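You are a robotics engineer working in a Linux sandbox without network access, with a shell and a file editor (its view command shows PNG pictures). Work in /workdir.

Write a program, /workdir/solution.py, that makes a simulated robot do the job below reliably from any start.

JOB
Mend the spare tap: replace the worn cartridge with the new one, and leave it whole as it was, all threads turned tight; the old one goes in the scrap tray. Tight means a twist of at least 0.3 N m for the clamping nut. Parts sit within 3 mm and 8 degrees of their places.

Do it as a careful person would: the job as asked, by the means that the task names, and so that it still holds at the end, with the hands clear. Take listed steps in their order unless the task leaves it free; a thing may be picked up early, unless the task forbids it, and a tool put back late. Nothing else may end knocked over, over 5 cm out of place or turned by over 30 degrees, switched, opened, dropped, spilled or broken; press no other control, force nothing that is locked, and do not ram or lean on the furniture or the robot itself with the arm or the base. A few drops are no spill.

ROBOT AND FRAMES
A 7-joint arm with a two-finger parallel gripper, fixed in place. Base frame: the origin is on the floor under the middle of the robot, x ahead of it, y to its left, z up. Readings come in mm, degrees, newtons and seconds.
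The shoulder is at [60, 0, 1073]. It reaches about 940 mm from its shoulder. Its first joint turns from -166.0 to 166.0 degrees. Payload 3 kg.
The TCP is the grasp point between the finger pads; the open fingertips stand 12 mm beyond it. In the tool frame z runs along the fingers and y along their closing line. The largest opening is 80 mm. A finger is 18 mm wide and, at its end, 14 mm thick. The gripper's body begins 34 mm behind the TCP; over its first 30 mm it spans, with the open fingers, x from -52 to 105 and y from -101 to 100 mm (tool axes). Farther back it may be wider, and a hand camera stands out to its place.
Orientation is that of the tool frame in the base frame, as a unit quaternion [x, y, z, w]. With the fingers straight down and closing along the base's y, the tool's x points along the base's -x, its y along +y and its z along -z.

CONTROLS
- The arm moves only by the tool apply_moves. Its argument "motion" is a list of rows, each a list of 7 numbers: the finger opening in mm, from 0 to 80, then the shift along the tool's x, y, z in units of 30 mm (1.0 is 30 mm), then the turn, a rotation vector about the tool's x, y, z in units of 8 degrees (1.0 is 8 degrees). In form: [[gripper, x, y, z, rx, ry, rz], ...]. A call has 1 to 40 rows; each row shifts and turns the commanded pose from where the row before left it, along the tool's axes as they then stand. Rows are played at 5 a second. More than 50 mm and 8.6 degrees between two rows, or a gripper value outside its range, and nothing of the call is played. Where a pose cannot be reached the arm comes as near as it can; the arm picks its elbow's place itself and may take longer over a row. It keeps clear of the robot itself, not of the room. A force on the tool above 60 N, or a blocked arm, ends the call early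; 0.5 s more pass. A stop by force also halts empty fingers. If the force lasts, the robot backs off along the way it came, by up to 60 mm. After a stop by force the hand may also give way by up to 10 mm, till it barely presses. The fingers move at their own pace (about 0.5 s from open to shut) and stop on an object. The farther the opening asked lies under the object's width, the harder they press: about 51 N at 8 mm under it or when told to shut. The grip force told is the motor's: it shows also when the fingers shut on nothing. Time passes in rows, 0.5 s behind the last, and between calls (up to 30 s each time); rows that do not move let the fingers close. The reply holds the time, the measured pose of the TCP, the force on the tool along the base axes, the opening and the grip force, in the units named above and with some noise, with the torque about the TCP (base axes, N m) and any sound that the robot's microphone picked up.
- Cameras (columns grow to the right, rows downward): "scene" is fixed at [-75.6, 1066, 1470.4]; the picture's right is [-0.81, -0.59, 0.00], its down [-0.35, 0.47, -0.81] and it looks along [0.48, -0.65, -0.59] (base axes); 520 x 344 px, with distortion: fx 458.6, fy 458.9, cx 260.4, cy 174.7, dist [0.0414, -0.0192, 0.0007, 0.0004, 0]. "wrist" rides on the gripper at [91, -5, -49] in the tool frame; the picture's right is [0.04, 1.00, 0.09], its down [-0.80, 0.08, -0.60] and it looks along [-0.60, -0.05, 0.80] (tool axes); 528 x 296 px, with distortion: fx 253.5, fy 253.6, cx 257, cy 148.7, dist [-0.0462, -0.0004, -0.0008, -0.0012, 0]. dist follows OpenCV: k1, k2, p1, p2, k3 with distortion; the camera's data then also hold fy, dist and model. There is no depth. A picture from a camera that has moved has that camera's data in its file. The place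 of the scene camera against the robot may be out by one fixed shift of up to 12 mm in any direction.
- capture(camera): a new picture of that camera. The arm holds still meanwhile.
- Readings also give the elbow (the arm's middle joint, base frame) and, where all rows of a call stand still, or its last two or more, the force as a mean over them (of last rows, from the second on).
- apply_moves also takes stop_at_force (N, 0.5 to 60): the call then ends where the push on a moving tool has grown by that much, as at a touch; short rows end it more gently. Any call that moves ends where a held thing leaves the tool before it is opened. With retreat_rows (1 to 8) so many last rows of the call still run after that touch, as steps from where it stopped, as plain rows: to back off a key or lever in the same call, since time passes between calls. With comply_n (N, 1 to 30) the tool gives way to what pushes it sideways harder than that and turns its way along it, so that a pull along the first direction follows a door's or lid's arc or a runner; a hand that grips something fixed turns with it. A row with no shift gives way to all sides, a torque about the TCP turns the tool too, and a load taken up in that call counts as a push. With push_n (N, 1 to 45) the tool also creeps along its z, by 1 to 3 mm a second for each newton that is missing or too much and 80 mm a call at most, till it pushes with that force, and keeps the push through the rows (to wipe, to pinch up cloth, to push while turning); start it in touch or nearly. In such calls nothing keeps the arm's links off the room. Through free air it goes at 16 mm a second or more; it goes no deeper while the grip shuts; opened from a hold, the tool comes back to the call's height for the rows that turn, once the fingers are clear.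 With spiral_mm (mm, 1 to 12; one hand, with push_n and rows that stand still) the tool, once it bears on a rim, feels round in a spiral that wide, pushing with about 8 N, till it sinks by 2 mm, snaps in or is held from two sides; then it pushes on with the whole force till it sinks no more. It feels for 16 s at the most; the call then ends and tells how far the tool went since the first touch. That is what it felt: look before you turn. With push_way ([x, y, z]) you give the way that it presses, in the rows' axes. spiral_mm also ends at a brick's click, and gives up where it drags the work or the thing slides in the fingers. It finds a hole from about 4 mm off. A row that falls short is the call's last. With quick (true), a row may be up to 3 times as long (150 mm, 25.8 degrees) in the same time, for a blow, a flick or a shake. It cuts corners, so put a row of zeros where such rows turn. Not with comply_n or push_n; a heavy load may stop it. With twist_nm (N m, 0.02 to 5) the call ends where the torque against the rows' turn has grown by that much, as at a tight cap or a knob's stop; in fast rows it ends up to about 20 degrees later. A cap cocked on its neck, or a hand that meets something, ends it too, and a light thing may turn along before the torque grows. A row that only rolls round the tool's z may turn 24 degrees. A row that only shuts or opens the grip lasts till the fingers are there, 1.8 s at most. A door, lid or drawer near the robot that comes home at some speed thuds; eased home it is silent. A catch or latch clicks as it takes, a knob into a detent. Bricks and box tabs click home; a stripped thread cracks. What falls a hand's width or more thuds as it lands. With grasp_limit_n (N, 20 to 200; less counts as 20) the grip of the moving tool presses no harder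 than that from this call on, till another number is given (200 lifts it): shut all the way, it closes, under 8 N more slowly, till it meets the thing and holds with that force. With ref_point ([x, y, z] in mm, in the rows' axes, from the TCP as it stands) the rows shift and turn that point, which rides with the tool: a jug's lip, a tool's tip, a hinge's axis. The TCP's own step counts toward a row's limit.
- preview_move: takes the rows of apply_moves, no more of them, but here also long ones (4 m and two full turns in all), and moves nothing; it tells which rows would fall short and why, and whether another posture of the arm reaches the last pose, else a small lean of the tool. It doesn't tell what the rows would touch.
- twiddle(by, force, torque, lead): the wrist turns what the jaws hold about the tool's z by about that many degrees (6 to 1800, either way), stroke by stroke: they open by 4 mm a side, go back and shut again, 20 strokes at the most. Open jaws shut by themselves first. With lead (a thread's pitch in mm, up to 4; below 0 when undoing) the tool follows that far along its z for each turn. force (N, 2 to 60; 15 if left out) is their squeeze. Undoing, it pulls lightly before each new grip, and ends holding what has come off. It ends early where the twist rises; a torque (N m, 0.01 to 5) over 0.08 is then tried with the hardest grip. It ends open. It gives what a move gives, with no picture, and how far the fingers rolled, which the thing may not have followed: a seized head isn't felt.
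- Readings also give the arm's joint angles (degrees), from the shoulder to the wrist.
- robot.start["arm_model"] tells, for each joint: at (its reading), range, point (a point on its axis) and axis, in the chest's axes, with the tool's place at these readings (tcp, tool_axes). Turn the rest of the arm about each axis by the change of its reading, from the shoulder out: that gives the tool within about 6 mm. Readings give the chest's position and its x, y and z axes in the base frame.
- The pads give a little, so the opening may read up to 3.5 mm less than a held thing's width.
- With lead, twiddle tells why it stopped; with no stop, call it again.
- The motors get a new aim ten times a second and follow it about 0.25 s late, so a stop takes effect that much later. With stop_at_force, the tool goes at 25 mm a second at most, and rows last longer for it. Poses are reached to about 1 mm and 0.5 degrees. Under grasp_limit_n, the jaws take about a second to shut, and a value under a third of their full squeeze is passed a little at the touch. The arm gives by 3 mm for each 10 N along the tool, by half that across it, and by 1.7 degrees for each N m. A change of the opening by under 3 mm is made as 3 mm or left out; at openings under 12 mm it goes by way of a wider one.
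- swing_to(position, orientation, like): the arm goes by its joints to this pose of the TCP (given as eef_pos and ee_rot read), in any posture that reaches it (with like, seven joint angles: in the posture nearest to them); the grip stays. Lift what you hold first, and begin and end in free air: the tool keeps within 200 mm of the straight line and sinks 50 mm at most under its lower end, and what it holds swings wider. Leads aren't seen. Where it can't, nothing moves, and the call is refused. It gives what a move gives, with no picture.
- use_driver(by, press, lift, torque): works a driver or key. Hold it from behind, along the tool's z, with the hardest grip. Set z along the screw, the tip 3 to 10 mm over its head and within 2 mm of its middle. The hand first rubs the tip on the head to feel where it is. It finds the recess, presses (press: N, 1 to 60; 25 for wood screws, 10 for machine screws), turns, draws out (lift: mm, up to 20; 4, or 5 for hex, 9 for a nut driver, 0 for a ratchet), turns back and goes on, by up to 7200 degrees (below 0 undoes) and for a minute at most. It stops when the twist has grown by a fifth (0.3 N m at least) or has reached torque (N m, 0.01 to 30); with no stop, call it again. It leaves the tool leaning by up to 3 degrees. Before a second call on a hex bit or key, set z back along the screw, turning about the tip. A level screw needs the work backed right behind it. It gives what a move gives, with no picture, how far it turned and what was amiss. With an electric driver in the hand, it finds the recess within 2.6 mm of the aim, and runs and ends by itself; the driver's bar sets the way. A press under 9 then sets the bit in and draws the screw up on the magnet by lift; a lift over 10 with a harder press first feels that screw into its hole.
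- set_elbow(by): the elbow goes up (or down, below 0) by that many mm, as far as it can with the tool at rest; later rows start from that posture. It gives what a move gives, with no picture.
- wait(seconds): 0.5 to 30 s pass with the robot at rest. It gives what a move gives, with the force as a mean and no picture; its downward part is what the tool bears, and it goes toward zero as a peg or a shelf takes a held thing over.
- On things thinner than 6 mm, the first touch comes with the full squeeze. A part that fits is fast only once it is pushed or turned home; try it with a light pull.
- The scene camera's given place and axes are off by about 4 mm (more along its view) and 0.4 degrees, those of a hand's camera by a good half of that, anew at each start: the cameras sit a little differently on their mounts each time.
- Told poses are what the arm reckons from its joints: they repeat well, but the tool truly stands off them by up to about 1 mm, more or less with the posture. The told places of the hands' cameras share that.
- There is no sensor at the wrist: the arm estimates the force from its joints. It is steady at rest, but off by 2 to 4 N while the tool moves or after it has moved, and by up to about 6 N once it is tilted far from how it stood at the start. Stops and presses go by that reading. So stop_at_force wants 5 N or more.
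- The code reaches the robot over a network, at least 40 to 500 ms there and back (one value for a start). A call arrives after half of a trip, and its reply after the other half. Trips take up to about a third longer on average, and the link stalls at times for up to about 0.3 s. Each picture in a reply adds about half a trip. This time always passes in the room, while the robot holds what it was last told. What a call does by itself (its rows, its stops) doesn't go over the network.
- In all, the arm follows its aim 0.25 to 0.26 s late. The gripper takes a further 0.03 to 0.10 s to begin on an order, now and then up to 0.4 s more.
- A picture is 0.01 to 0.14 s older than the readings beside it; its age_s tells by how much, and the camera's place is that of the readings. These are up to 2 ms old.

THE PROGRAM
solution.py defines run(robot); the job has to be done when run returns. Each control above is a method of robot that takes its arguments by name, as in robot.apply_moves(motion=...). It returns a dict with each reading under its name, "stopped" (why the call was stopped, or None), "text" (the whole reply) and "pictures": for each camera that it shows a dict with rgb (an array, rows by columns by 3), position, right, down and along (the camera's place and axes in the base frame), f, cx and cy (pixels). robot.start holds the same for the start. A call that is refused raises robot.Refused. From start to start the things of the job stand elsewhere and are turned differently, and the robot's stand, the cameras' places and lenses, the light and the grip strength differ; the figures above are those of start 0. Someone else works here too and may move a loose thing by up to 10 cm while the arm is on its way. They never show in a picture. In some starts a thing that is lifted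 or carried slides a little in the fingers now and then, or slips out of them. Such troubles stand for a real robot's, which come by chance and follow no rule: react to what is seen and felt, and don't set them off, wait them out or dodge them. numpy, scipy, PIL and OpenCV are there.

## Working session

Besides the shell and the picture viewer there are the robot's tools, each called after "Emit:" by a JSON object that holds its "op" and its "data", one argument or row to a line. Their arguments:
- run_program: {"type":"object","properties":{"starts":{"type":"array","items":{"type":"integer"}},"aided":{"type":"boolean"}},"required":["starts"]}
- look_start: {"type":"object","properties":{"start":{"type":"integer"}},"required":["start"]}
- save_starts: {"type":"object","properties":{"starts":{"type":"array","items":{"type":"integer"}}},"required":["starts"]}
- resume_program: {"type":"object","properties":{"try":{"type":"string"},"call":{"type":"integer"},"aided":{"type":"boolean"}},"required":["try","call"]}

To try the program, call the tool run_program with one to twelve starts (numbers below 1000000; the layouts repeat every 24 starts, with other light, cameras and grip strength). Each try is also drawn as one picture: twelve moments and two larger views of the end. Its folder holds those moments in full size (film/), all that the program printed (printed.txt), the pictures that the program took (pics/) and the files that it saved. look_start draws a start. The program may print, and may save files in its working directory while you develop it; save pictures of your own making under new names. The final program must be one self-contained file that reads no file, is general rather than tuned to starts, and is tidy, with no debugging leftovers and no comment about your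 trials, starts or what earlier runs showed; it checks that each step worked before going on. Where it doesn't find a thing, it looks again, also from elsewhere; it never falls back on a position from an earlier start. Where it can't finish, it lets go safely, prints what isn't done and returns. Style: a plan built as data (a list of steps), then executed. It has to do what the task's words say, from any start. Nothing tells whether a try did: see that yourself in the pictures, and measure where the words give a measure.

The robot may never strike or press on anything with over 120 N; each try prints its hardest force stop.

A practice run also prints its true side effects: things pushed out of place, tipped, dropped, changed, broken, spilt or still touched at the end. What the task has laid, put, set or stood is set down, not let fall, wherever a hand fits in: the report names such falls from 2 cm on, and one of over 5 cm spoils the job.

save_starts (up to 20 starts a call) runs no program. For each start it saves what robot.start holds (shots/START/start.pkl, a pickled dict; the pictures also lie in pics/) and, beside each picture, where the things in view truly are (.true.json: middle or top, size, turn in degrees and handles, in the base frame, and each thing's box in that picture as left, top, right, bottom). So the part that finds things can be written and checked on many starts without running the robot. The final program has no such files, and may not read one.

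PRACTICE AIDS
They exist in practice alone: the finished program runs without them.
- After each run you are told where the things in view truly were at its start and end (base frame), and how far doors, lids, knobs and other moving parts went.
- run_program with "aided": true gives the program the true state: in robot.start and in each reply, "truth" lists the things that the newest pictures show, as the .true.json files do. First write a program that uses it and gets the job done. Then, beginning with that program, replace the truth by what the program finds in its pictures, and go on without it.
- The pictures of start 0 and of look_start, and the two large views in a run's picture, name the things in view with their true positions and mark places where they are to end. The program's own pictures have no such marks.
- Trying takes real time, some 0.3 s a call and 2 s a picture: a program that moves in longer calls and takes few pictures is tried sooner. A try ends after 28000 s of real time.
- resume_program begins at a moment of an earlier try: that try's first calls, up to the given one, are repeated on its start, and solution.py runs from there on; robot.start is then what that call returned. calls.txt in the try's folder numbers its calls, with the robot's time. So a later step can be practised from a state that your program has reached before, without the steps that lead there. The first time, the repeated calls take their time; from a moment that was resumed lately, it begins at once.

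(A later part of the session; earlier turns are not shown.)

View /tmp/a.png

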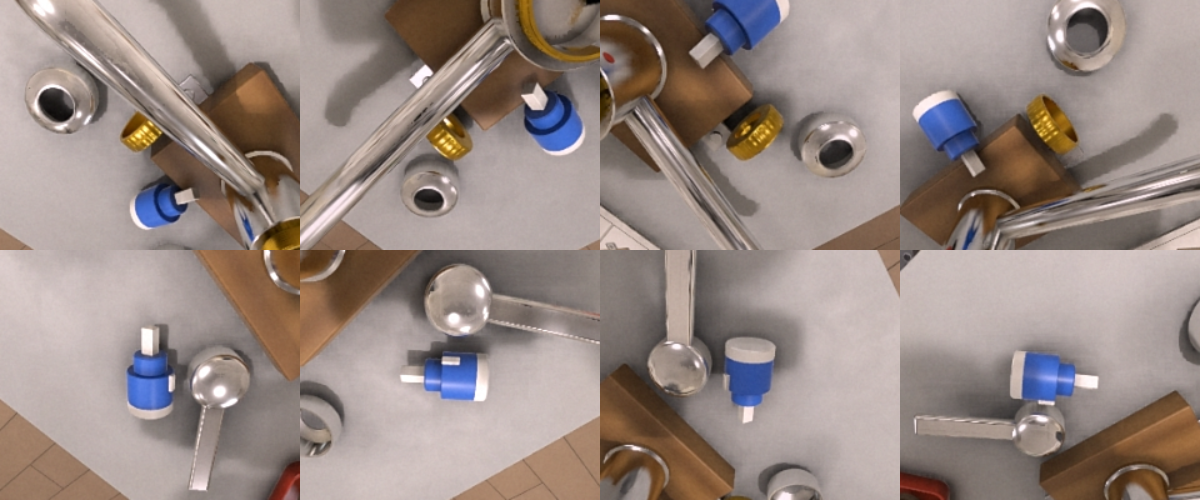

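```bash
cd /workdir/dev; ls; cat mk.sh; wc -l src/*.py; cat src/10_head.py src/20_arm.py
```

```text
c1.py
cal.pkl
cal0.npy
dbg.py
dr.sh
dv.py
e1.py
e2.py
e3.py
e4.py
e5.py
e6.py
e7.py
e8.py
ed.py
g1.py
g2.py
g3.py
g4.py
k.py
k2.py
k3.py
k4.py
k5.py
lib0.py
mk.sh
mont.py
rs.py
rs_.py
sm.sh
src
t1.py
t2.py
t3.py
t4.py
vis0.py
x1.py
x2.py
x3.py
#!/bin/sh
cd /workdir/dev; cat src/*.py "$@" > ../solution.py; python -m py_compile ../solution.py && wc -l ../solution.py
  106 src/10_head.py
  171 src/20_arm.py
  107 src/30_shapes.py
   72 src/35_things.py
  123 src/40_vision.py
   99 src/50_search.py
  120 src/60_bench.py
  259 src/70_worker.py
  321 src/80_job.py
 1378 total
"""Mend the spare tap: take it apart, swap the cartridge and put it together again.

Lengths are in mm and angles in degrees. A heading is an angle about the vertical, from the base's x.
"""
from dataclasses import dataclass, replace
from functools import cached_property, lru_cache
from itertools import product

import cv2
import numpy as np
from scipy.ndimage import distance_transform_edt, gaussian_filter, label, map_coordinates, maximum_filter
from scipy.optimize import least_squares
from scipy.spatial import KDTree
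from scipy.spatial.transform import Rotation

UP = np.array([0.0, 0.0, 1.0])
SHOULDER = np.array([60.0, 0.0, 1073.0])
USUAL_TABLE = 740.0     # only aims the first look; the table's height is then measured
FINGERTIP = 12.0        # beyond the TCP
GIVE = 0.15             # of the arm across the tool, for each newton
CELL = 5.0              # of the maps of the table
SURE = 0.38             # the least match at which a thing counts as seen


class Trouble(Exception):
    """A step did not work."""


# ---------------------------------------------------------------- geometry

def wrap(angle):
    return (angle + 180.0) % 360.0 - 180.0


def toward(heading):
    return np.array([np.cos(np.radians(heading)), np.sin(np.radians(heading)), 0.0])


def heading_of(vector):
    return float(np.degrees(np.arctan2(vector[1], vector[0])))


def turn(vector):
    """The rotation matrix of a rotation vector."""
    return Rotation.from_rotvec(vector, degrees=True).as_matrix()


def turn_of(matrix):
    """The rotation vector of a rotation matrix."""
    return Rotation.from_matrix(matrix).as_rotvec(degrees=True)


def at_height(point, z):
    return np.array([point[0], point[1], z])


def grid(*axes):
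    return np.stack(np.meshgrid(*axes, indexing="ij"), axis=-1).reshape(-1, len(axes))


def span(reach, gap):
    """Even steps from -reach to reach."""
    return gap * np.arange(-round(reach / gap), round(reach / gap) + 1)


def hand_down(heading, lean=0.0):
    """Tool axes with the fingers down and the camera toward the heading; lean swings the fingers that way."""
    return np.column_stack([toward(heading), toward(heading - 90.0), -UP]) @ turn([0.0, lean, 0.0])


@dataclass(frozen=True)
class Pose:
    """Where a thing is: the middle of its foot, and its axes (x to its front, z along it)."""
    origin: np.ndarray
    axes: np.ndarray

    @staticmethod
    def upright(origin, heading=0.0):
        return Pose(np.asarray(origin, float), turn(UP * heading))

    @property
    def heading(self):
        return heading_of(self.axes[:, 0])

    @property
    def tilt(self):
        return float(np.degrees(np.arccos(np.clip(self.axes[2, 2], -1.0, 1.0))))

    def world(self, points):
        return self.origin + np.asarray(points, float) @ self.axes.T

    def local(self, points):
        return (np.asarray(points, float) - self.origin) @ self.axes

    def shifted(self, vector):
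        return Pose(self.origin + vector, self.axes)

    def spun(self, angle):
        return Pose(self.origin, self.axes @ turn(UP * angle))

    def __matmul__(self, other):
        return Pose(self.world(other.origin), self.axes @ other.axes)

    def inverse(self):
        return Pose(-self.origin @ self.axes, self.axes.T)



# ---------------------------------------------------------------- the arm

def wrist_middle(point):
    """The hand's heading that has the last joint about in the middle of its range, over this point."""
    return heading_of(point - SHOULDER) + 225.0


def facing(hand):
    """The heading of a hand, however it leans."""
    return heading_of(hand.axes[:, 1]) + 90.0


def winding(hand):
    return wrap(facing(hand) - wrist_middle(hand.origin))


def in_reach(hand):
    wrist = hand.local(SHOULDER) + [0.0, 0.0, 207.0]
    return 235.0 < np.hypot(np.hypot(wrist[0], wrist[1]) - 88.0, wrist[2]) < 708.0 and abs(winding(hand)) < 142.0


def between(here, there, step, wound=0.0):
    """Poses along a straight line, turning the way round that the last joint allows."""
    ends = []
    for pose, offset in ((here, wound), (there, 0.0)):
        heading = wrist_middle(pose.origin) + offset + wrap(winding(pose) - offset)
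        ends.append(np.r_[pose.origin, heading, turn_of(hand_down(heading).T @ pose.axes)])
    change = ends[1] - ends[0]
    count = int(np.ceil(max(1.0, np.linalg.norm(change[:3]) / step, np.linalg.norm(change[3:]) / 7.5)))
    return [Pose(row[:3], hand_down(row[3]) @ turn(row[4:])) for row in np.linspace(*ends, count + 1)[1:]]


def row_of(change):
    """A small change of the hand's pose, in the units of the controls."""
    return np.r_[change.origin / 30.0, turn_of(change.axes) / 8.0]


class Arm:
    """The robot's controls, in base-frame poses."""

    def __init__(self, robot):
        self.robot = robot
        self.reply = robot.start
        self.roll_range = robot.start["arm_model"]["range"][6]
        self.opening = 80.0
        self.least_width = -np.inf      # fingers that close further have lost their hold

    @property
    def pose(self):
        return Pose(np.array(self.reply["eef_pos"], float), Rotation.from_quat(self.reply["ee_rot"]).as_matrix())

    @property
    def height(self):
        return self.reply["eef_pos"][2]

    @property
    def width(self):
        return self.reply["width"]

    @property
    def force(self):
        return np.array(self.reply.get("mean force", self.reply["force"]), float)

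    @property
    def twist(self):
        """With how many N m the hand turns what it holds clockwise, seen from above."""
        return self.reply["torque"][2]

    @property
    def wound(self):
        """How far the last joint has the hand turned from the middle of its range, anticlockwise from above."""
        return np.mean(self.roll_range) - self.reply["joint angles"][6]

    def call(self, control, **arguments):
        """Tells whether the call was stopped early."""
        try:
            self.reply = getattr(self.robot, control)(**arguments)
        except self.robot.Refused as refusal:
            raise Trouble(f"the robot refused: {refusal}") from refusal
        if "left the tool" in (self.reply["stopped"] or "") or self.width < self.least_width:
            self.least_width = -np.inf
            raise Trouble("it slipped in the fingers")
        return bool(self.reply["stopped"])

    def play(self, rows, **options):
        """Plays rows of shift and turn; tells whether they were stopped early."""
        for first in range(0, len(rows), 40):
            motion = [[float(value) for value in (self.opening, *row)] for row in rows[first:first + 40]]
            if self.call("apply_moves", motion=motion, **options):
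                return True
        return False

    def move(self, *poses, step=20.0, **options):
        """Goes along straight lines through free air."""
        way = [self.pose]
        for pose in poses:
            way += between(way[-1], pose, step, self.wound if len(way) == 1 else 0.0)
        stopped = self.play([row_of(here.inverse() @ there) for here, there in zip(way, way[1:])], **options)
        if stopped or np.linalg.norm(self.pose.origin - poses[-1].origin) > 18.0:
            raise Trouble(f"the arm did not get where it was sent ({self.reply['stopped'] or 'it fell short'})")

    def trim(self, pose, tolerance=1.0):
        """Works off the little that is left to a pose."""
        for _ in range(10):
            miss = self.pose.inverse() @ pose
            distance = np.linalg.norm(miss.origin * [1.0, 1.0, 0.5])
            if distance < tolerance and np.linalg.norm(turn_of(miss.axes)) < 0.8:
                break
            self.play([row_of(miss) * (1.0 if distance > 1.5 else 0.6)])

    def close_in(self, pose, tolerance=1.0):
        """Goes the last stretch to a pose, ready to stop at a touch."""
        self.move(pose, step=5.0, stop_at_force=12.0)
        self.trim(pose, tolerance)

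    def rise(self, distance, step=15.0, **options):
        """Shifts the aim straight up or down, also in touch; tells whether it was stopped early."""
        count = max(1, int(np.ceil(abs(distance) / step)))
        return self.play([[*(self.pose.axes[2] * distance / count / 30.0), 0.0, 0.0, 0.0]] * count, **options)

    def touch(self, distance, force=7.0, step=2.0):
        """Goes down till something pushes back; tells whether anything did."""
        return self.rise(-distance, max(step, distance / 40.0 + 0.01), stop_at_force=force)

    def work(self, distance, force, step=3.5):
        """Pulls, or pushes (below zero), that far with up to that force, then eases off; tells whether it got there.

        The arm bends aside under load, which would wedge a close fit: so each step steers back to the line.
        """
        line = aim = self.pose
        unloaded = self.force
        for _ in range(int((abs(distance) + force) / step) + 1):
            hand, load = self.pose, self.force - unloaded
            if (self.height - line.origin[2]) / distance >= 1.0 or abs(load[2]) >= force:
                break
            shift = at_height(0.9 * (line.origin - hand.origin + GIVE * load), np.copysign(step, distance))
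            change = Pose(shift @ aim.axes, turn(0.5 * turn_of(hand.axes.T @ line.axes) * [1.0, 1.0, 0.0]))
            aim = self.pose if self.play([row_of(change)]) else aim @ change
        arrived = (self.height - line.origin[2]) / distance >= 1.0
        self.play([row_of(aim.inverse() @ self.pose) / 3.0] * 3)
        return arrived

    def roll(self, angle, step=23.0, **options):
        """Turns about the tool's z, clockwise from above; tells whether it was stopped early."""
        count = max(1, int(np.ceil(abs(angle) / step)))
        return self.play([[0.0, 0.0, 0.0, 0.0, 0.0, angle / count / 8.0]] * count, **options)

    def roll_left(self, way):
        """How far the last joint can still roll that way (+1 or -1)."""
        return self.wound + way * (np.ptp(self.roll_range) / 2.0 - 18.0)

    @property
    def askew(self):
        """Whether the upper arm has wound itself up, which would in time run the first joint to its end."""
        return abs(self.reply["joint angles"][2]) > 50.0

    def unwind(self):
        self.call("set_elbow", by=200.0)
        if self.askew:
            joints = self.reply["joint angles"]
            like = [heading_of(self.pose.origin - SHOULDER), 0.0, 0.0, joints[3], 0.0, *joints[5:]]
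            self.call("swing_to", position=self.reply["eef_pos"], orientation=self.reply["ee_rot"], like=like)

    def stay(self, rows=2, **options):
        return self.play([[0.0] * 6] * rows, **options)

    def fingers(self, opening, **options):
        self.opening = float(np.clip(opening, 0.0, 80.0))
        self.stay(3, **options)
```

```bash
cd /workdir/dev; cat src/30_shapes.py src/35_things.py src/40_vision.py
```

```text
# ---------------------------------------------------------------- shapes

@dataclass(frozen=True)
class Box:
    middle: tuple
    half: tuple
    slope: float = 0.0
    heading: float = 0.0

    @staticmethod
    def around(points):
        return Box((points.max(axis=0) + points.min(axis=0)) / 2.0, np.ptp(points, axis=0) / 2.0)

    @cached_property
    def pose(self):
        return Pose(np.array(self.middle, float), turn(UP * self.heading) @ turn([0.0, -self.slope, 0.0]))

    @cached_property
    def corners(self):
        return self.pose.world(np.array(list(product((-1, 1), repeat=3))) * self.half)

    def skin(self, gap):
        """Points all over the faces."""
        points = grid(*(np.linspace(-half, half, 2 + int(2.0 * half / gap)) for half in self.half))
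        return self.pose.world(points[np.isclose(np.abs(points), self.half).any(axis=1)])

    def distance(self, points):
        """How far the points are outside; below zero inside."""
        beyond = np.abs(self.pose.local(points)) - self.half
        return np.linalg.norm(np.maximum(beyond, 0.0), axis=-1) + np.minimum(beyond.max(axis=-1), 0.0)

    def edges(self):
        for along in range(3):
            for signs in ((-1, -1), (-1, 1), (1, -1), (1, 1)):
                yield [self.pose.world(np.insert(signs, along, end) * np.array(self.half)) for end in (-1, 1)]


def along_line(start, end, gap=3.0):
    """Points along a line, each with the line's direction."""
    length = np.linalg.norm(end - start)
    count = max(1, round(length / gap))
    points = start + np.outer((np.arange(count) + 0.5) / count, end - start)
    return np.hstack([points, np.tile((end - start) / length, (count, 1))])


def along_ring(radius, z, gap=3.0):
    """Points round a ring, each with the ring's direction."""
    angle = np.linspace(0.0, 2.0 * np.pi, max(6, round(2.0 * np.pi * radius / gap)), endpoint=False)
    cos, sin = np.cos(angle), np.sin(angle)
    return np.column_stack([radius * cos, radius * sin, z + 0.0 * cos, -sin, cos, 0.0 * cos])


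class Shape:
    """A turned body with boxes on it. Profiles are (radius, height), from the foot up; rims show as lines."""

    GRAIN = 4

    def __init__(self, outside=(), inside=(), rims=(), boxes=()):
        self.outside, self.boxes = np.array(outside, float).reshape(-1, 2), boxes
        self.section = np.zeros((160 * self.GRAIN, 32 * self.GRAIN), np.uint8)
        if outside:
            core = inside[::-1] or [(0.0, outside[-1][1]), (0.0, outside[0][1])]
            cv2.fillPoly(self.section, [np.int32((np.vstack([outside, core]) + [-0.3, 1.0]) * self.GRAIN)], 1)
        self.lines = np.vstack([along_ring(*rim) for rim in rims]
                               + [along_line(*edge) for box in boxes for edge in box.edges()])
        rings = [ring for low, high in zip(outside, outside[1:])
                 for ring in np.linspace(low, high, 2 + int((high[1] - low[1]) / 6.0))]
        self.lumps = [np.vstack([along_ring(*ring, 6.0)[:, :3] for ring in rings])] if rings else []
        self.lumps += [box.skin(6.0) for box in boxes]
        self.skin = np.vstack(self.lumps)

    def contains(self, points):
        rows = np.clip((points[..., 2] + 1.0) * self.GRAIN, 0, self.section.shape[0] - 1)
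        columns = np.minimum(np.hypot(points[..., 0], points[..., 1]) * self.GRAIN, self.section.shape[1] - 1)
        inside = self.section[rows.astype(int), columns.astype(int)] > 0
        for box in self.boxes:
            inside |= (np.abs(box.pose.local(points)) < box.half).all(axis=-1)
        return inside

    def hides(self, points, eye):
        rays = (eye - points) / np.linalg.norm(eye - points, axis=1, keepdims=True)
        return self.contains(points[:, None] + rays[:, None] * np.arange(1.5, 45.0, 1.2)[:, None]).any(axis=1)

    def drawing(self, eye):
        """Points and directions of the lines that an eye sees: rims, edges and the flanks' outlines."""
        lines = [self.lines]
        for low, high in zip(self.outside, self.outside[1:]):
            outward = np.array([high[1] - low[1], low[0] - high[0]])
            reach = outward[0] * np.hypot(eye[0], eye[1])
            needed = outward @ low - outward[1] * eye[2]
            if abs(needed) < abs(reach):
                for side in (-1.0, 1.0):
                    way = toward(heading_of(eye) + side * np.degrees(np.arccos(needed / reach)))
                    lines.append(along_line(way * low[0] + UP * low[1], way * high[0] + UP * high[1]))
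        lines = np.vstack(lines)
        return lines[~self.hides(lines[:, :3], eye)]



@lru_cache(maxsize=None)
def hand_boxes(opening):
    """The hand in its own frame: the fingers' tips and roots first, then body, side box, camera and wrist."""
    fingers = [Box((0.0, side * (opening / 2.0 + half[1]), z), half)
               for z, half in ((3.0, (9.0, 7.0, 9.0)), (-20.0, (11.0, 13.0, 14.0))) for side in (-1.0, 1.0)]
    return fingers + [Box((0.0, 0.0, -72.0), (30.0, 102.0, 38.0)), Box((-40.0, 0.0, -65.0), (14.0, 35.0, 21.0)),
                      Box((70.0, 0.0, -68.0), (42.0, 22.0, 22.0)), Box((0.0, 0.0, -220.0), (52.0, 52.0, 110.0))]


# ---------------------------------------------------------------- the things of the job, at nominal size

@dataclass(frozen=True)
class Hold:
    """A place to hold a thing; the fingers close across the axis."""
    point: tuple
    width: float
    axis: tuple = (0.0, 0.0, 1.0)


@dataclass(frozen=True, eq=False)
class Kind:
    """What a thing looks like, how it is held and where it sits on the tap."""
    name: str
    shape: Shape
    patch: tuple            # a ring (radius, height) on which its colour shows
    tint: tuple = None      # log(red / green) and log(blue / green) against white; None for chrome
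    period: float = 360.0   # the turn after which it looks the same; 0 if it is round
    rests: tuple = ()       # its other ways of lying, as the directions in its frame that point up
    holds: tuple = ()       # it is fitted by the first
    top: tuple = None       # (opening, height): how and where the fingertips bear on it from above
    entry: float = 0.0      # how far over its seat it comes free of the tap
    snug: float = 0.0       # how near to its seat it slides without force, at the least

    def middle(self, pose, size):
        return pose.world(UP * self.patch[1] * size)


BOARD_BOX = Box((0.0, 0.0, 12.8), (47.85, 67.1, 12.8))
SPOUT_BOX = Box((0.0, -100.0, 76.0), (84.0, 7.0, 7.0), 18.0, -90.0)
LEVER_BOX = Box((54.0, 0.0, 24.0), (37.0, 6.8, 2.05), 12.6)
RIB_BOX = Box((17.2, 0.0, 22.0), (1.0, 2.2, 4.7))
BROWN = (0.23, -0.25)
OVERTURNED, ON_ITS_SIDE = (0.0, 0.0, -1.0), (1.0, 0.0, 0.0)
TRAY_FLOOR = 4.0
PITCH = 1.5

BODY = Shape([(24.0, 25.6), (24.0, 97.0), (18.0, 97.0), (18.0, 108.5)], boxes=[BOARD_BOX, SPOUT_BOX])
BOARD = Shape(boxes=[BOARD_BOX])
TAP = Kind(
    "tap", Shape([(24.0, 25.6), (24.0, 116.0), (21.3, 124.0), (20.3, 144.0)], rims=[(20.3, 144.0)],
                 boxes=[BOARD_BOX, SPOUT_BOX, replace(LEVER_BOX, middle=(54.0, 0.0, 148.0))]),
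    (40.0, 24.0), BROWN)
TRAY = Kind(
    "scrap tray", Shape(boxes=[Box((0.0, 0.0, 20.0), (47.0, 47.0, 1.0))]), (38.0, 15.0), (0.8, -0.05), 90.0)
HANDLE = Kind(
    "handle", Shape([(21.2, 0.0), (21.5, 10.0), (20.3, 20.2), (16.0, 22.0), (8.0, 23.5)],
                    rims=[(21.2, 0.0), (20.3, 20.2)], boxes=[LEVER_BOX]),
    (12.0, 15.0), rests=((0.11, 0.0, -0.99), (-0.13, 0.99, -0.08), (-0.13, -0.99, -0.08)),
    holds=(Hold((0.0, 0.0, 15.0), 42.6), Hold((42.0, 0.0, 21.3), 9.0, (1.0, 0.0, 0.22))),
    top=(0.0, 24.0), entry=14.5, snug=10.0)
DOME = Kind(
    "dome", Shape([(24.0, 0.0), (24.15, 18.8), (20.0, 22.0), (13.5, 24.9)],
                  [(22.5, 0.0), (22.5, 17.5), (12.0, 23.4), (12.0, 24.9)], [(24.0, 0.0), (24.15, 18.8), (12.35, 24.5)]),
    (18.0, 15.0), period=0.0, rests=(OVERTURNED, ON_ITS_SIDE),
    holds=(Hold((0.0, 0.0, 14.0), 48.2),), top=(26.0, 24.9), entry=41.5, snug=8.0)
NUT = Kind(
    "nut", Shape([(21.9, 0.0), (21.95, 12.0), (20.5, 13.4)], [(19.0, 0.0), (19.0, 11.0), (11.7, 11.0), (11.7, 13.4)],
                 [(21.5, 0.0), (21.95, 12.0), (11.7, 12.75)]),
    (17.5, 10.0), (0.24, -0.9), 0.0, rests=(OVERTURNED, ON_ITS_SIDE),
    holds=(Hold((0.0, 0.0, 14.0), 43.9), Hold((0.0, 0.0, 10.0), 43.9)), top=(29.0, 13.4), entry=38.0, snug=9.0)
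NEW = Kind(
    "new cartridge", Shape([(16.0, 0.0), (16.0, 31.1), (11.3, 31.1), (11.3, 41.2)],
                           rims=[(16.0, 6.5), (16.0, 31.1), (11.5, 41.2)],
                           boxes=[Box((0.0, 0.0, 50.7), (4.25, 4.25, 8.3)), RIB_BOX]),
    (8.0, 24.0), (-0.45, 0.52), rests=(ON_ITS_SIDE,),
    holds=(Hold((0.0, 0.0, 45.0), 22.6), Hold((0.0, 0.0, 24.0), 32.0)), top=(0.0, 59.5), entry=29.5, snug=19.0)
WORN = replace(NEW, name="worn cartridge", tint=BROWN)
SEATS = {HANDLE: 123.9, DOME: 96.6, NUT: 100.3, WORN: 79.2}


# ---------------------------------------------------------------- pictures

def sample(image, pixels):
    return map_coordinates(image, [pixels[..., 1], pixels[..., 0]], order=1, mode="constant")


class View:
    """One picture with its camera."""

    def __init__(self, picture):
        self.rgb = picture["rgb"].astype(np.float32)
        axes = np.column_stack([picture["right"], picture["down"], picture["along"]])
        self.told = self.camera = Pose(np.array(picture["position"], float), axes)
        self.clear = np.pad(np.ones(np.array(self.rgb.shape[:2]) - 8, np.uint8), 4)
        self.focal = np.array([picture["f"], picture.get("fy", picture["f"])])
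        self.centre = np.array([picture["cx"], picture["cy"]])
        self.distortion = np.array(picture.get("dist", np.zeros(5)), float)
        red, green, blue = cv2.split(cv2.GaussianBlur(self.rgb, (0, 0), 0.8))
        grey = (red + green + blue) / 3.0
        layers = np.dstack([grey, 1.5 * (red - green), 1.5 * (blue - green)]) / (np.median(grey) + 20.0)
        dy, dx = np.gradient(layers, axis=(0, 1))
        self.tensor = [(dx * dx).sum(axis=2), (dx * dy).sum(axis=2), (dy * dy).sum(axis=2)]
        strength = self.tensor[0] + self.tensor[2]
        self.faint = max(6.0 * float(np.percentile(strength, 25)), 0.012 ** 2)
        self.grain = np.dstack([self.tensor[0] - self.tensor[2], 2.0 * self.tensor[1]]) / (strength + self.faint)[..., None]
        self.soft_grain = cv2.GaussianBlur(self.grain, (0, 0), 1.2)
        self.grey, self.red = grey, red
        self.roughness = np.hypot(*np.gradient(np.log(grey + 15.0)))
        tint = np.log(np.dstack([red, blue]) + 8.0) - np.log(green + 8.0)[..., None]
        self.tint = tint - np.median(tint[grey >= np.percentile(grey, 60)], axis=0)

    def remount(self, error):
        """Corrects the camera's place by a shift and a turn, both in the camera's own axes."""
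        self.camera = self.told @ Pose(error[:3], turn(error[3:]))

    def project(self, points):
        local = self.camera.local(points)
        x, y = (local[..., axis] / np.maximum(local[..., 2], 1.0) for axis in (0, 1))
        k1, k2, p1, p2, k3 = self.distortion
        r2 = np.minimum(x * x + y * y, 3.0)
        gain = 1.0 + r2 * (k1 + r2 * (k2 + r2 * k3))
        return self.centre + self.focal * np.stack([x * gain + 2.0 * p1 * x * y + p2 * (r2 + 2.0 * x * x),
                                                    y * gain + 2.0 * p2 * x * y + p1 * (r2 + 2.0 * y * y)], axis=-1)

    def cover(self, lump):
        """Marks what a convex thing in the foreground hides."""
        hull = cv2.convexHull(np.int32(np.clip(self.project(lump), -5000.0, 5000.0)))
        cv2.fillConvexPoly(self.clear, hull, 0)
        cv2.polylines(self.clear, [hull], True, 0, 5)

    def shows(self, points):
        return self.read(self.clear, points) > 0

    def lines_of(self, shape, pose, size):
        """The shape's seen lines: their points in the shape's frame, and their normals in the picture."""
        lines = shape.drawing(pose.local(self.camera.origin) / size)
        points = pose.world(lines[:, :3] * size)
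        run = self.project(points + 0.5 * lines[:, 3:] @ pose.axes.T) - self.project(points)
        normals = run[:, ::-1] * [1.0, -1.0] / (np.linalg.norm(run, axis=1, keepdims=True) + 1e-9)
        seen = self.shows(points)
        return lines[seen, :3], normals[seen]

    def read(self, layer, points):
        pixels = np.rint(self.project(points)).astype(int)
        return layer[np.clip(pixels[..., 1], 0, layer.shape[0] - 1), np.clip(pixels[..., 0], 0, layer.shape[1] - 1)]

    def likeness(self, points, tint):
        """Per point, from 0 to 1: how well the picture has that colour there."""
        found = self.read(self.tint, points) @ np.array([tint, [-tint[1], tint[0]]]).T / np.dot(tint, tint)
        strength, aside = found[..., 0], found[..., 1]
        hue = np.exp(-(aside / (0.15 + 0.25 * np.abs(strength))) ** 2)
        return hue * np.interp(strength, [0.2, 0.6, 1.7, 2.3], [0.0, 1.0, 1.0, 0.0])

    def bare(self, points):
        """Whether the points look like bare table: grey and smooth."""
        return (np.linalg.norm(self.read(self.tint, points), axis=-1) < 0.085) & (self.read(self.roughness, points) < 0.09)

    def foreign(self, points, known):
        """Whether the points have a strong colour that is none of the known tints."""
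        strong = np.linalg.norm(self.read(self.tint, points), axis=-1) > 0.5
        return strong & (sum(self.likeness(points, tint) for tint in known) < 0.1)

    def agreement(self, points, normals, soft=False):
        """Per point, from -1 to 1: how well the picture has an edge there that runs the right way."""
        found = self.read(self.soft_grain if soft else self.grain, points)
        return found[..., 0] * (normals[:, 0] ** 2 - normals[:, 1] ** 2) + found[..., 1] * 2.0 * normals.prod(axis=1)

    def nearest_edges(self, points, normals, reach):
        """For each point the best edge within reach (pixels) along its normal, and a weight for it."""
        steps = np.arange(-reach - 0.5, reach + 0.6, 0.25)
        pixels = self.project(points)[:, None] + normals[:, None] * steps[:, None]
        xx, xy, yy = (sample(layer, pixels) for layer in self.tensor)
        nx, ny = normals[:, :1], normals[:, 1:]
        across = cv2.GaussianBlur(xx * nx * nx + 2.0 * xy * nx * ny + yy * ny * ny, (7, 1), 1.5)
        clear = np.clip(across / (xx + yy + self.faint), 0.0, 1.0) ** 2
        peaks = np.zeros_like(across, bool)
        peaks[:, 1:-1] = (across[:, 1:-1] >= across[:, :-2]) & (across[:, 1:-1] > across[:, 2:])
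        merit = peaks * clear * np.abs(across) ** 0.25 * np.exp(-0.5 * (steps / reach) ** 2)
        best = (np.arange(len(points)), merit.argmax(axis=1))
        return pixels[best], (peaks * clear)[best]


def fit_lines(arrange, spread, reaches=(3.0, 3.0, 2.0, 2.0, 1.5, 1.5)):
    """Finds the numbers, near zero by their spread, for which arrange's (view, shape, pose, size) lie on edges."""
    spread = np.array(spread, float)
    numbers = np.zeros(len(spread))
    for reach in reaches:
        targets = []
        for view, shape, pose, size in arrange(numbers):
            points, normals = view.lines_of(shape, pose, size)
            edges = view.nearest_edges(pose.world(points * size), normals, reach) if len(points) else (normals, 0.0)
            targets.append((points, normals, *edges))

        def misses(trial):
            rows = [trial / spread]
            for (view, _, pose, size), (points, normals, pixels, weights) in zip(arrange(trial), targets):
                miss = ((view.project(pose.world(points * size)) - pixels) * normals).sum(axis=1)
                rows.append(weights * miss / (1.0 + (3.0 * miss / reach) ** 2) ** 0.35)
            return np.concatenate(rows)

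        numbers = least_squares(misses, numbers, x_scale=spread, method="lm", xtol=1e-4, ftol=1e-4).x
    return numbers
```

```bash
cd /workdir/dev; cat src/50_search.py src/60_bench.py
```

```text
# ---------------------------------------------------------------- finding things in pictures

def rate(views, kind, size, axes, origins, soft=False):
    """How well the thing, turned this way, fits the views at each of some places that lie close together."""
    edges, lines, colour, seen = 0.0, 20.0 * len(views), 0.0, 1.0
    for view in views:
        points, normals = view.lines_of(kind.shape, Pose(origins.mean(axis=0), axes), size)
        edges = edges + view.agreement(origins[:, None] + size * points @ axes.T, normals, soft).sum(axis=1)
        lines += len(points)
        if kind.tint:
            patch = origins[:, None] + size * along_ring(*kind.patch, 6.0)[:, :3] @ axes.T
            shown = view.shows(patch)
            colour, seen = colour + (view.likeness(patch, kind.tint) * shown).sum(axis=1), seen + shown.sum(axis=1)
    return edges / lines - (np.maximum(0.5 - colour / seen, 0.0) if kind.tint else 0.0)


def match(views, kind, size, pose):
    return float(rate(views, kind, size, pose.axes, pose.origin[None])[0])


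def best_near(views, kind, size, poses, offsets):
    """For each pose, the best one among its shifts by the offsets; the best first."""
    found = []
    for pose in poses:
        marks = rate(views, kind, size, pose.axes, pose.origin + offsets, soft=True)
        found.append((marks.max(), pose.shifted(offsets[marks.argmax()])))
    return [pose for _, pose in sorted(found, key=lambda pair: -pair[0])]


def refine(views, kind, size, pose, spread):
    """Lays the thing's lines on the edges by a shift and a turn about its middle, both within the spread."""
    middle = Pose.upright(kind.middle(pose, size))

    def moved(numbers):
        return middle @ Pose(numbers[:3], turn(numbers[3:])) @ middle.inverse() @ pose

    return moved(fit_lines(lambda numbers: [(view, kind.shape, moved(numbers), size) for view in views], spread))


def with_key(views, pose, size):
    """How clearly the light top of a cartridge's rib shows, and the cartridge's pose with its front turned there."""
    angles = np.arange(360.0)
    points = pose.world(size * (17.3 * np.array([toward(angle) for angle in angles]) + 26.8 * UP))
    marks = np.zeros(360)
    for view in views:
        light = np.log(sample(view.red, view.project(points)) + 15.0)
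        seen = view.shows(points) & (np.abs(wrap(angles - heading_of(pose.local(view.camera.origin)))) < 120.0)
        marks += seen * (light - np.maximum(np.roll(light, 17), np.roll(light, -17)))
    marks = gaussian_filter(np.maximum(marks, 0.0), 3.0, mode="wrap")
    return marks.max(), pose.spun(angles[marks.argmax()])


def mean_over(views, points, measure):
    """Per point, the mean of a measure over the views that show the point."""
    shown = np.array([view.shows(points) for view in views])
    return (np.array([measure(view) for view in views]) * shown).sum(axis=0) / (shown.sum(axis=0) + 0.1)


def blobs(views, kind, cells):
    """The places in a level grid of cells where something of the thing's colour and width shows, the best first."""
    points = cells + UP * kind.patch[1]
    marks = mean_over(views, points, lambda view: view.likeness(points, kind.tint) if kind.tint
                      else np.minimum(view.read(view.roughness, points) / 0.1, 1.0))
    radius = (kind.patch[0] + 8.0) / CELL
    marks = gaussian_filter(marks, 0.6 * radius) - gaussian_filter(marks, 1.5 * radius)
    peaks = (marks == maximum_filter(marks, int(2.0 * radius))) & (marks > 0.04)
    return cells[peaks][np.argsort(-marks[peaks])]


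def cells_round(pose, reach):
    steps = span(reach, CELL)
    return pose.world(grid(steps, steps, [0.0])).reshape(len(steps), len(steps), 3)


def likely_taps(views):
    """Rough poses of what looks like the tap, the most likely first."""
    spots = blobs(views, TAP, cells_round(Pose.upright(at_height(SHOULDER, USUAL_TABLE)), 950.0))
    for spot in [spot for spot in spots if 350.0 < np.linalg.norm((spot - SHOULDER)[:2]) < 850.0][:3]:
        poses = [Pose.upright(spot, heading) for heading in range(0, 360, 6)]
        pose = best_near(views, TAP, 1.0, poses, grid(span(33.0, 3.0), span(33.0, 3.0), [0.0]))[0]
        if match(views, TAP, 1.0, pose) > 0.2:
            yield pose


def leaflet_behind(views, tap):
    """Points on the printed sheet that leans behind the tap: the plane on which all views show the same."""
    def sameness(plane):
        points = plane.world(grid(120.0 + span(96.0, 6.0), span(240.0, 6.0), [0.0])).reshape(33, -1, 3)
        shown = np.array([view.shows(points) for view in views])
        grey = np.log([view.read(view.grey, points) + 15.0 for view in views])
        detail = np.tanh(10.0 * (grey - gaussian_filter(grey, (0, 2, 2)))) * shown
        power = (detail ** 2).sum(axis=0)
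        return (detail.sum(axis=0) ** 2 - power).sum() / ((shown.sum(axis=0) - 1) * power + 0.01).sum()

    best = max((tap @ Box((-back, 0.0, 0.0), (), 61.0, 180.0 + angle).pose
                for back, angle in grid(np.arange(60.0, 230.0, 5.0), span(25.0, 2.5))), key=sameness)
    return best.world(grid(np.arange(0.0, 310.0, 12.0), span(420.0, 12.0), [0.0] if sameness(best) > 0.35 else []))


# ---------------------------------------------------------------- what stands where

class Bench:
    """The table with the tap, the loose things and what else is in the hand's way."""

    def __init__(self, tap, size):
        self.tap, self.size = tap, size
        self.table = tap.origin[2]
        self.places = {kind: tap.shifted(UP * height * size) for kind, height in SEATS.items()}
        self.cells = cells_round(tap @ Pose.upright([80.0, 60.0, 0.0]), 400.0)
        self.margin = np.zeros(self.cells.shape[:2])
        self.clutter = np.zeros((0, 3))

    def chart(self, views):
        """Notes how much bare table there is round each cell, and what stands on the table."""
        pieces, _ = label(mean_over(views, self.cells, lambda view: view.bare(self.cells)) > 0.4)
        near = pieces[np.linalg.norm(self.cells - self.tap.world([110.0, 0.0, 0.0]), axis=2) < 120.0]
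        self.margin = CELL * distance_transform_edt(pieces == 1 + np.bincount(near, minlength=2)[1:].argmax())
        points, standing = self.cells[::2, ::2].reshape(-1, 3), [leaflet_behind(views, self.tap)]
        for _ in range(8):
            points = points + UP * 11.0
            points = points[mean_over(views, points, lambda view: view.foreign(points, (TRAY.tint, NEW.tint))) > 0.92]
            standing.append(points)
        self.clutter = np.vstack(standing)

    def off_axis(self, pose):
        return np.linalg.norm(self.tap.local(pose.origin)[:2])

    def mounted(self, kind):
        """Whether the thing sits on the tap."""
        return kind in self.places and self.off_axis(self.places[kind]) < 15.0

    def lumps(self, kinds):
        """The convex pieces of the tap's body and of these things."""
        things = [(BODY, self.tap)] + [(kind.shape, self.places[kind]) for kind in kinds]
        return [pose.world(self.size * lump) for shape, pose in things for lump in shape.lumps]

    def obstacles(self, without=None):
        return np.vstack([self.clutter] + self.lumps(kind for kind in self.places if kind is not without))

    def shade(self, view, point):
        """Marks what the tap hides in a view of the point."""
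        eye = view.camera.origin
        for lump in self.lumps(filter(self.mounted, self.places)):
            if np.linalg.norm(lump.mean(axis=0) - eye) < np.linalg.norm(point - eye) - 15.0:
                view.cover(lump)
        return view

    def under(self, kind, point, inset=0.0):
        """Whether the tray, or the tap's board, is under the point."""
        box = kind.shape.boxes[0]
        pose = self.tap if kind is TAP else self.places.get(kind)
        return pose is not None and (np.abs(pose.local(point)[:2]) < np.array(box.half[:2]) - inset).all()

    def resting(self, kind, axes, point):
        """The pose of the thing, turned this way, that lies on what is under the point."""
        floor = self.table + (2.0 * BOARD_BOX.half[2] * self.size if self.under(TAP, point)
                              else TRAY_FLOOR if kind is not TRAY and self.under(TRAY, point) else 0.0)
        origin = point - axes[:, 2] * kind.patch[1] * self.size
        foot = 0.0 if kind is TRAY else self.size * (kind.shape.skin @ axes[2]).min()
        return Pose(at_height(origin, floor - foot), axes)

    def recognise(self, views, kind, point):
        """How well the thing fits the views near the point, and its pose there."""
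        found, heading = [], self.places.get(kind, self.tap).heading
        for up in (UP, *kind.rests):
            lying = turn(UP * heading) @ Rotation.align_vectors([UP], [up])[0].as_matrix()
            period = kind.period if abs(up[2]) == 1.0 else 360.0
            spin = 5.0 if period else 0.01
            poses = [self.resting(kind, turn(UP * angle) @ lying, point) for angle in np.arange(0.0, period or 1.0, 7.5)]
            for pose in best_near(views, kind, self.size, poses, grid(span(25.0, 2.5), span(25.0, 2.5), [0.0]))[:2]:
                pose = self.resting(kind, pose.axes, kind.middle(pose, self.size))
                flat = refine(views, kind, self.size, pose, [3.0, 3.0, 0.3, 0.01, 0.01, spin])
                propped = refine(views, kind, self.size, flat, [3.0, 3.0, 2.0, 8.0, 8.0, spin])
                found += [(match(views, kind, self.size, flat), flat), (match(views, kind, self.size, propped) - 0.07, propped)]
        mark, pose = max(found, key=lambda pair: pair[0])
        if kind is NEW and pose.tilt < 20.0:
            pose = with_key(views, pose, self.size)[1]
        return 0.0 if self.is_another(views, kind, pose) else mark, pose

    def is_another(self, views, kind, pose):
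        """Whether what was taken for the thing is another part, known to be there."""
        return any(np.linalg.norm((place.origin - kind.middle(pose, self.size))[:2]) < 25.0
                   and match(views, other, self.size, place) > SURE
                   for other, place in self.places.items() if other is not kind and TRAY not in (kind, other))

    def sightings(self, views, kind):
        """Poses at which views from afar may show the thing, the most likely first."""
        spots = [spot for spot in blobs(views, kind, self.cells) if self.in_play(spot)]
        found = [self.recognise(views, kind, spot) for spot in spots[:3 if kind.tint and kind is not WORN else 8]]
        return [pose for mark, pose in sorted(found, key=lambda pair: -pair[0]) if mark > 0.15]

    def in_play(self, point):
        """Whether the point is on the table, before the leaflet."""
        bare = np.float32(self.cells[self.margin > 10.0][:, :2])
        on_table = cv2.pointPolygonTest(cv2.convexHull(bare), tuple(np.float32(point[:2])), True) > -20.0
        return on_table and self.tap.local(point)[0] > -170.0

    def room(self, hands, boxes, obstacles):
        """The least gap, up to 30, between a hand of these boxes at these poses and the obstacles."""
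        gaps = [30.0]
        for hand in hands:
            local = hand.local(obstacles)
            local = local[(np.abs(local[:, 0]) < 145.0) & (np.abs(local[:, 1]) < 135.0) & (local[:, 2] < 130.0)]
            gaps += [box.distance(local).min(initial=30.0) for box in boxes]
            gaps.append(12.0 * (min(hand.world(box.corners)[:, 2].min() for box in boxes) - self.table))
        return min(gaps)

    def free_spots(self, kind):
        """Places on bare table, well away from its edge and from other things; the best first."""
        def apart(points):
            return KDTree(self.obstacles(kind)[:, :2]).query(points[..., :2])[0]

        chosen = (self.margin >= 35.0) & (self.tap.local(self.cells)[..., 0] > 40.0)
        spots, margin = self.cells[::3, ::3][chosen[::3, ::3]], self.margin[::3, ::3][chosen[::3, ::3]]
        merit = (np.minimum(margin, 70.0) + np.minimum(apart(spots), 65.0)
                 - 0.2 * np.linalg.norm(spots - self.tap.origin, axis=1))
        return (spot for spot in spots[np.argsort(-merit)] if apart(spot) > 45.0)
```

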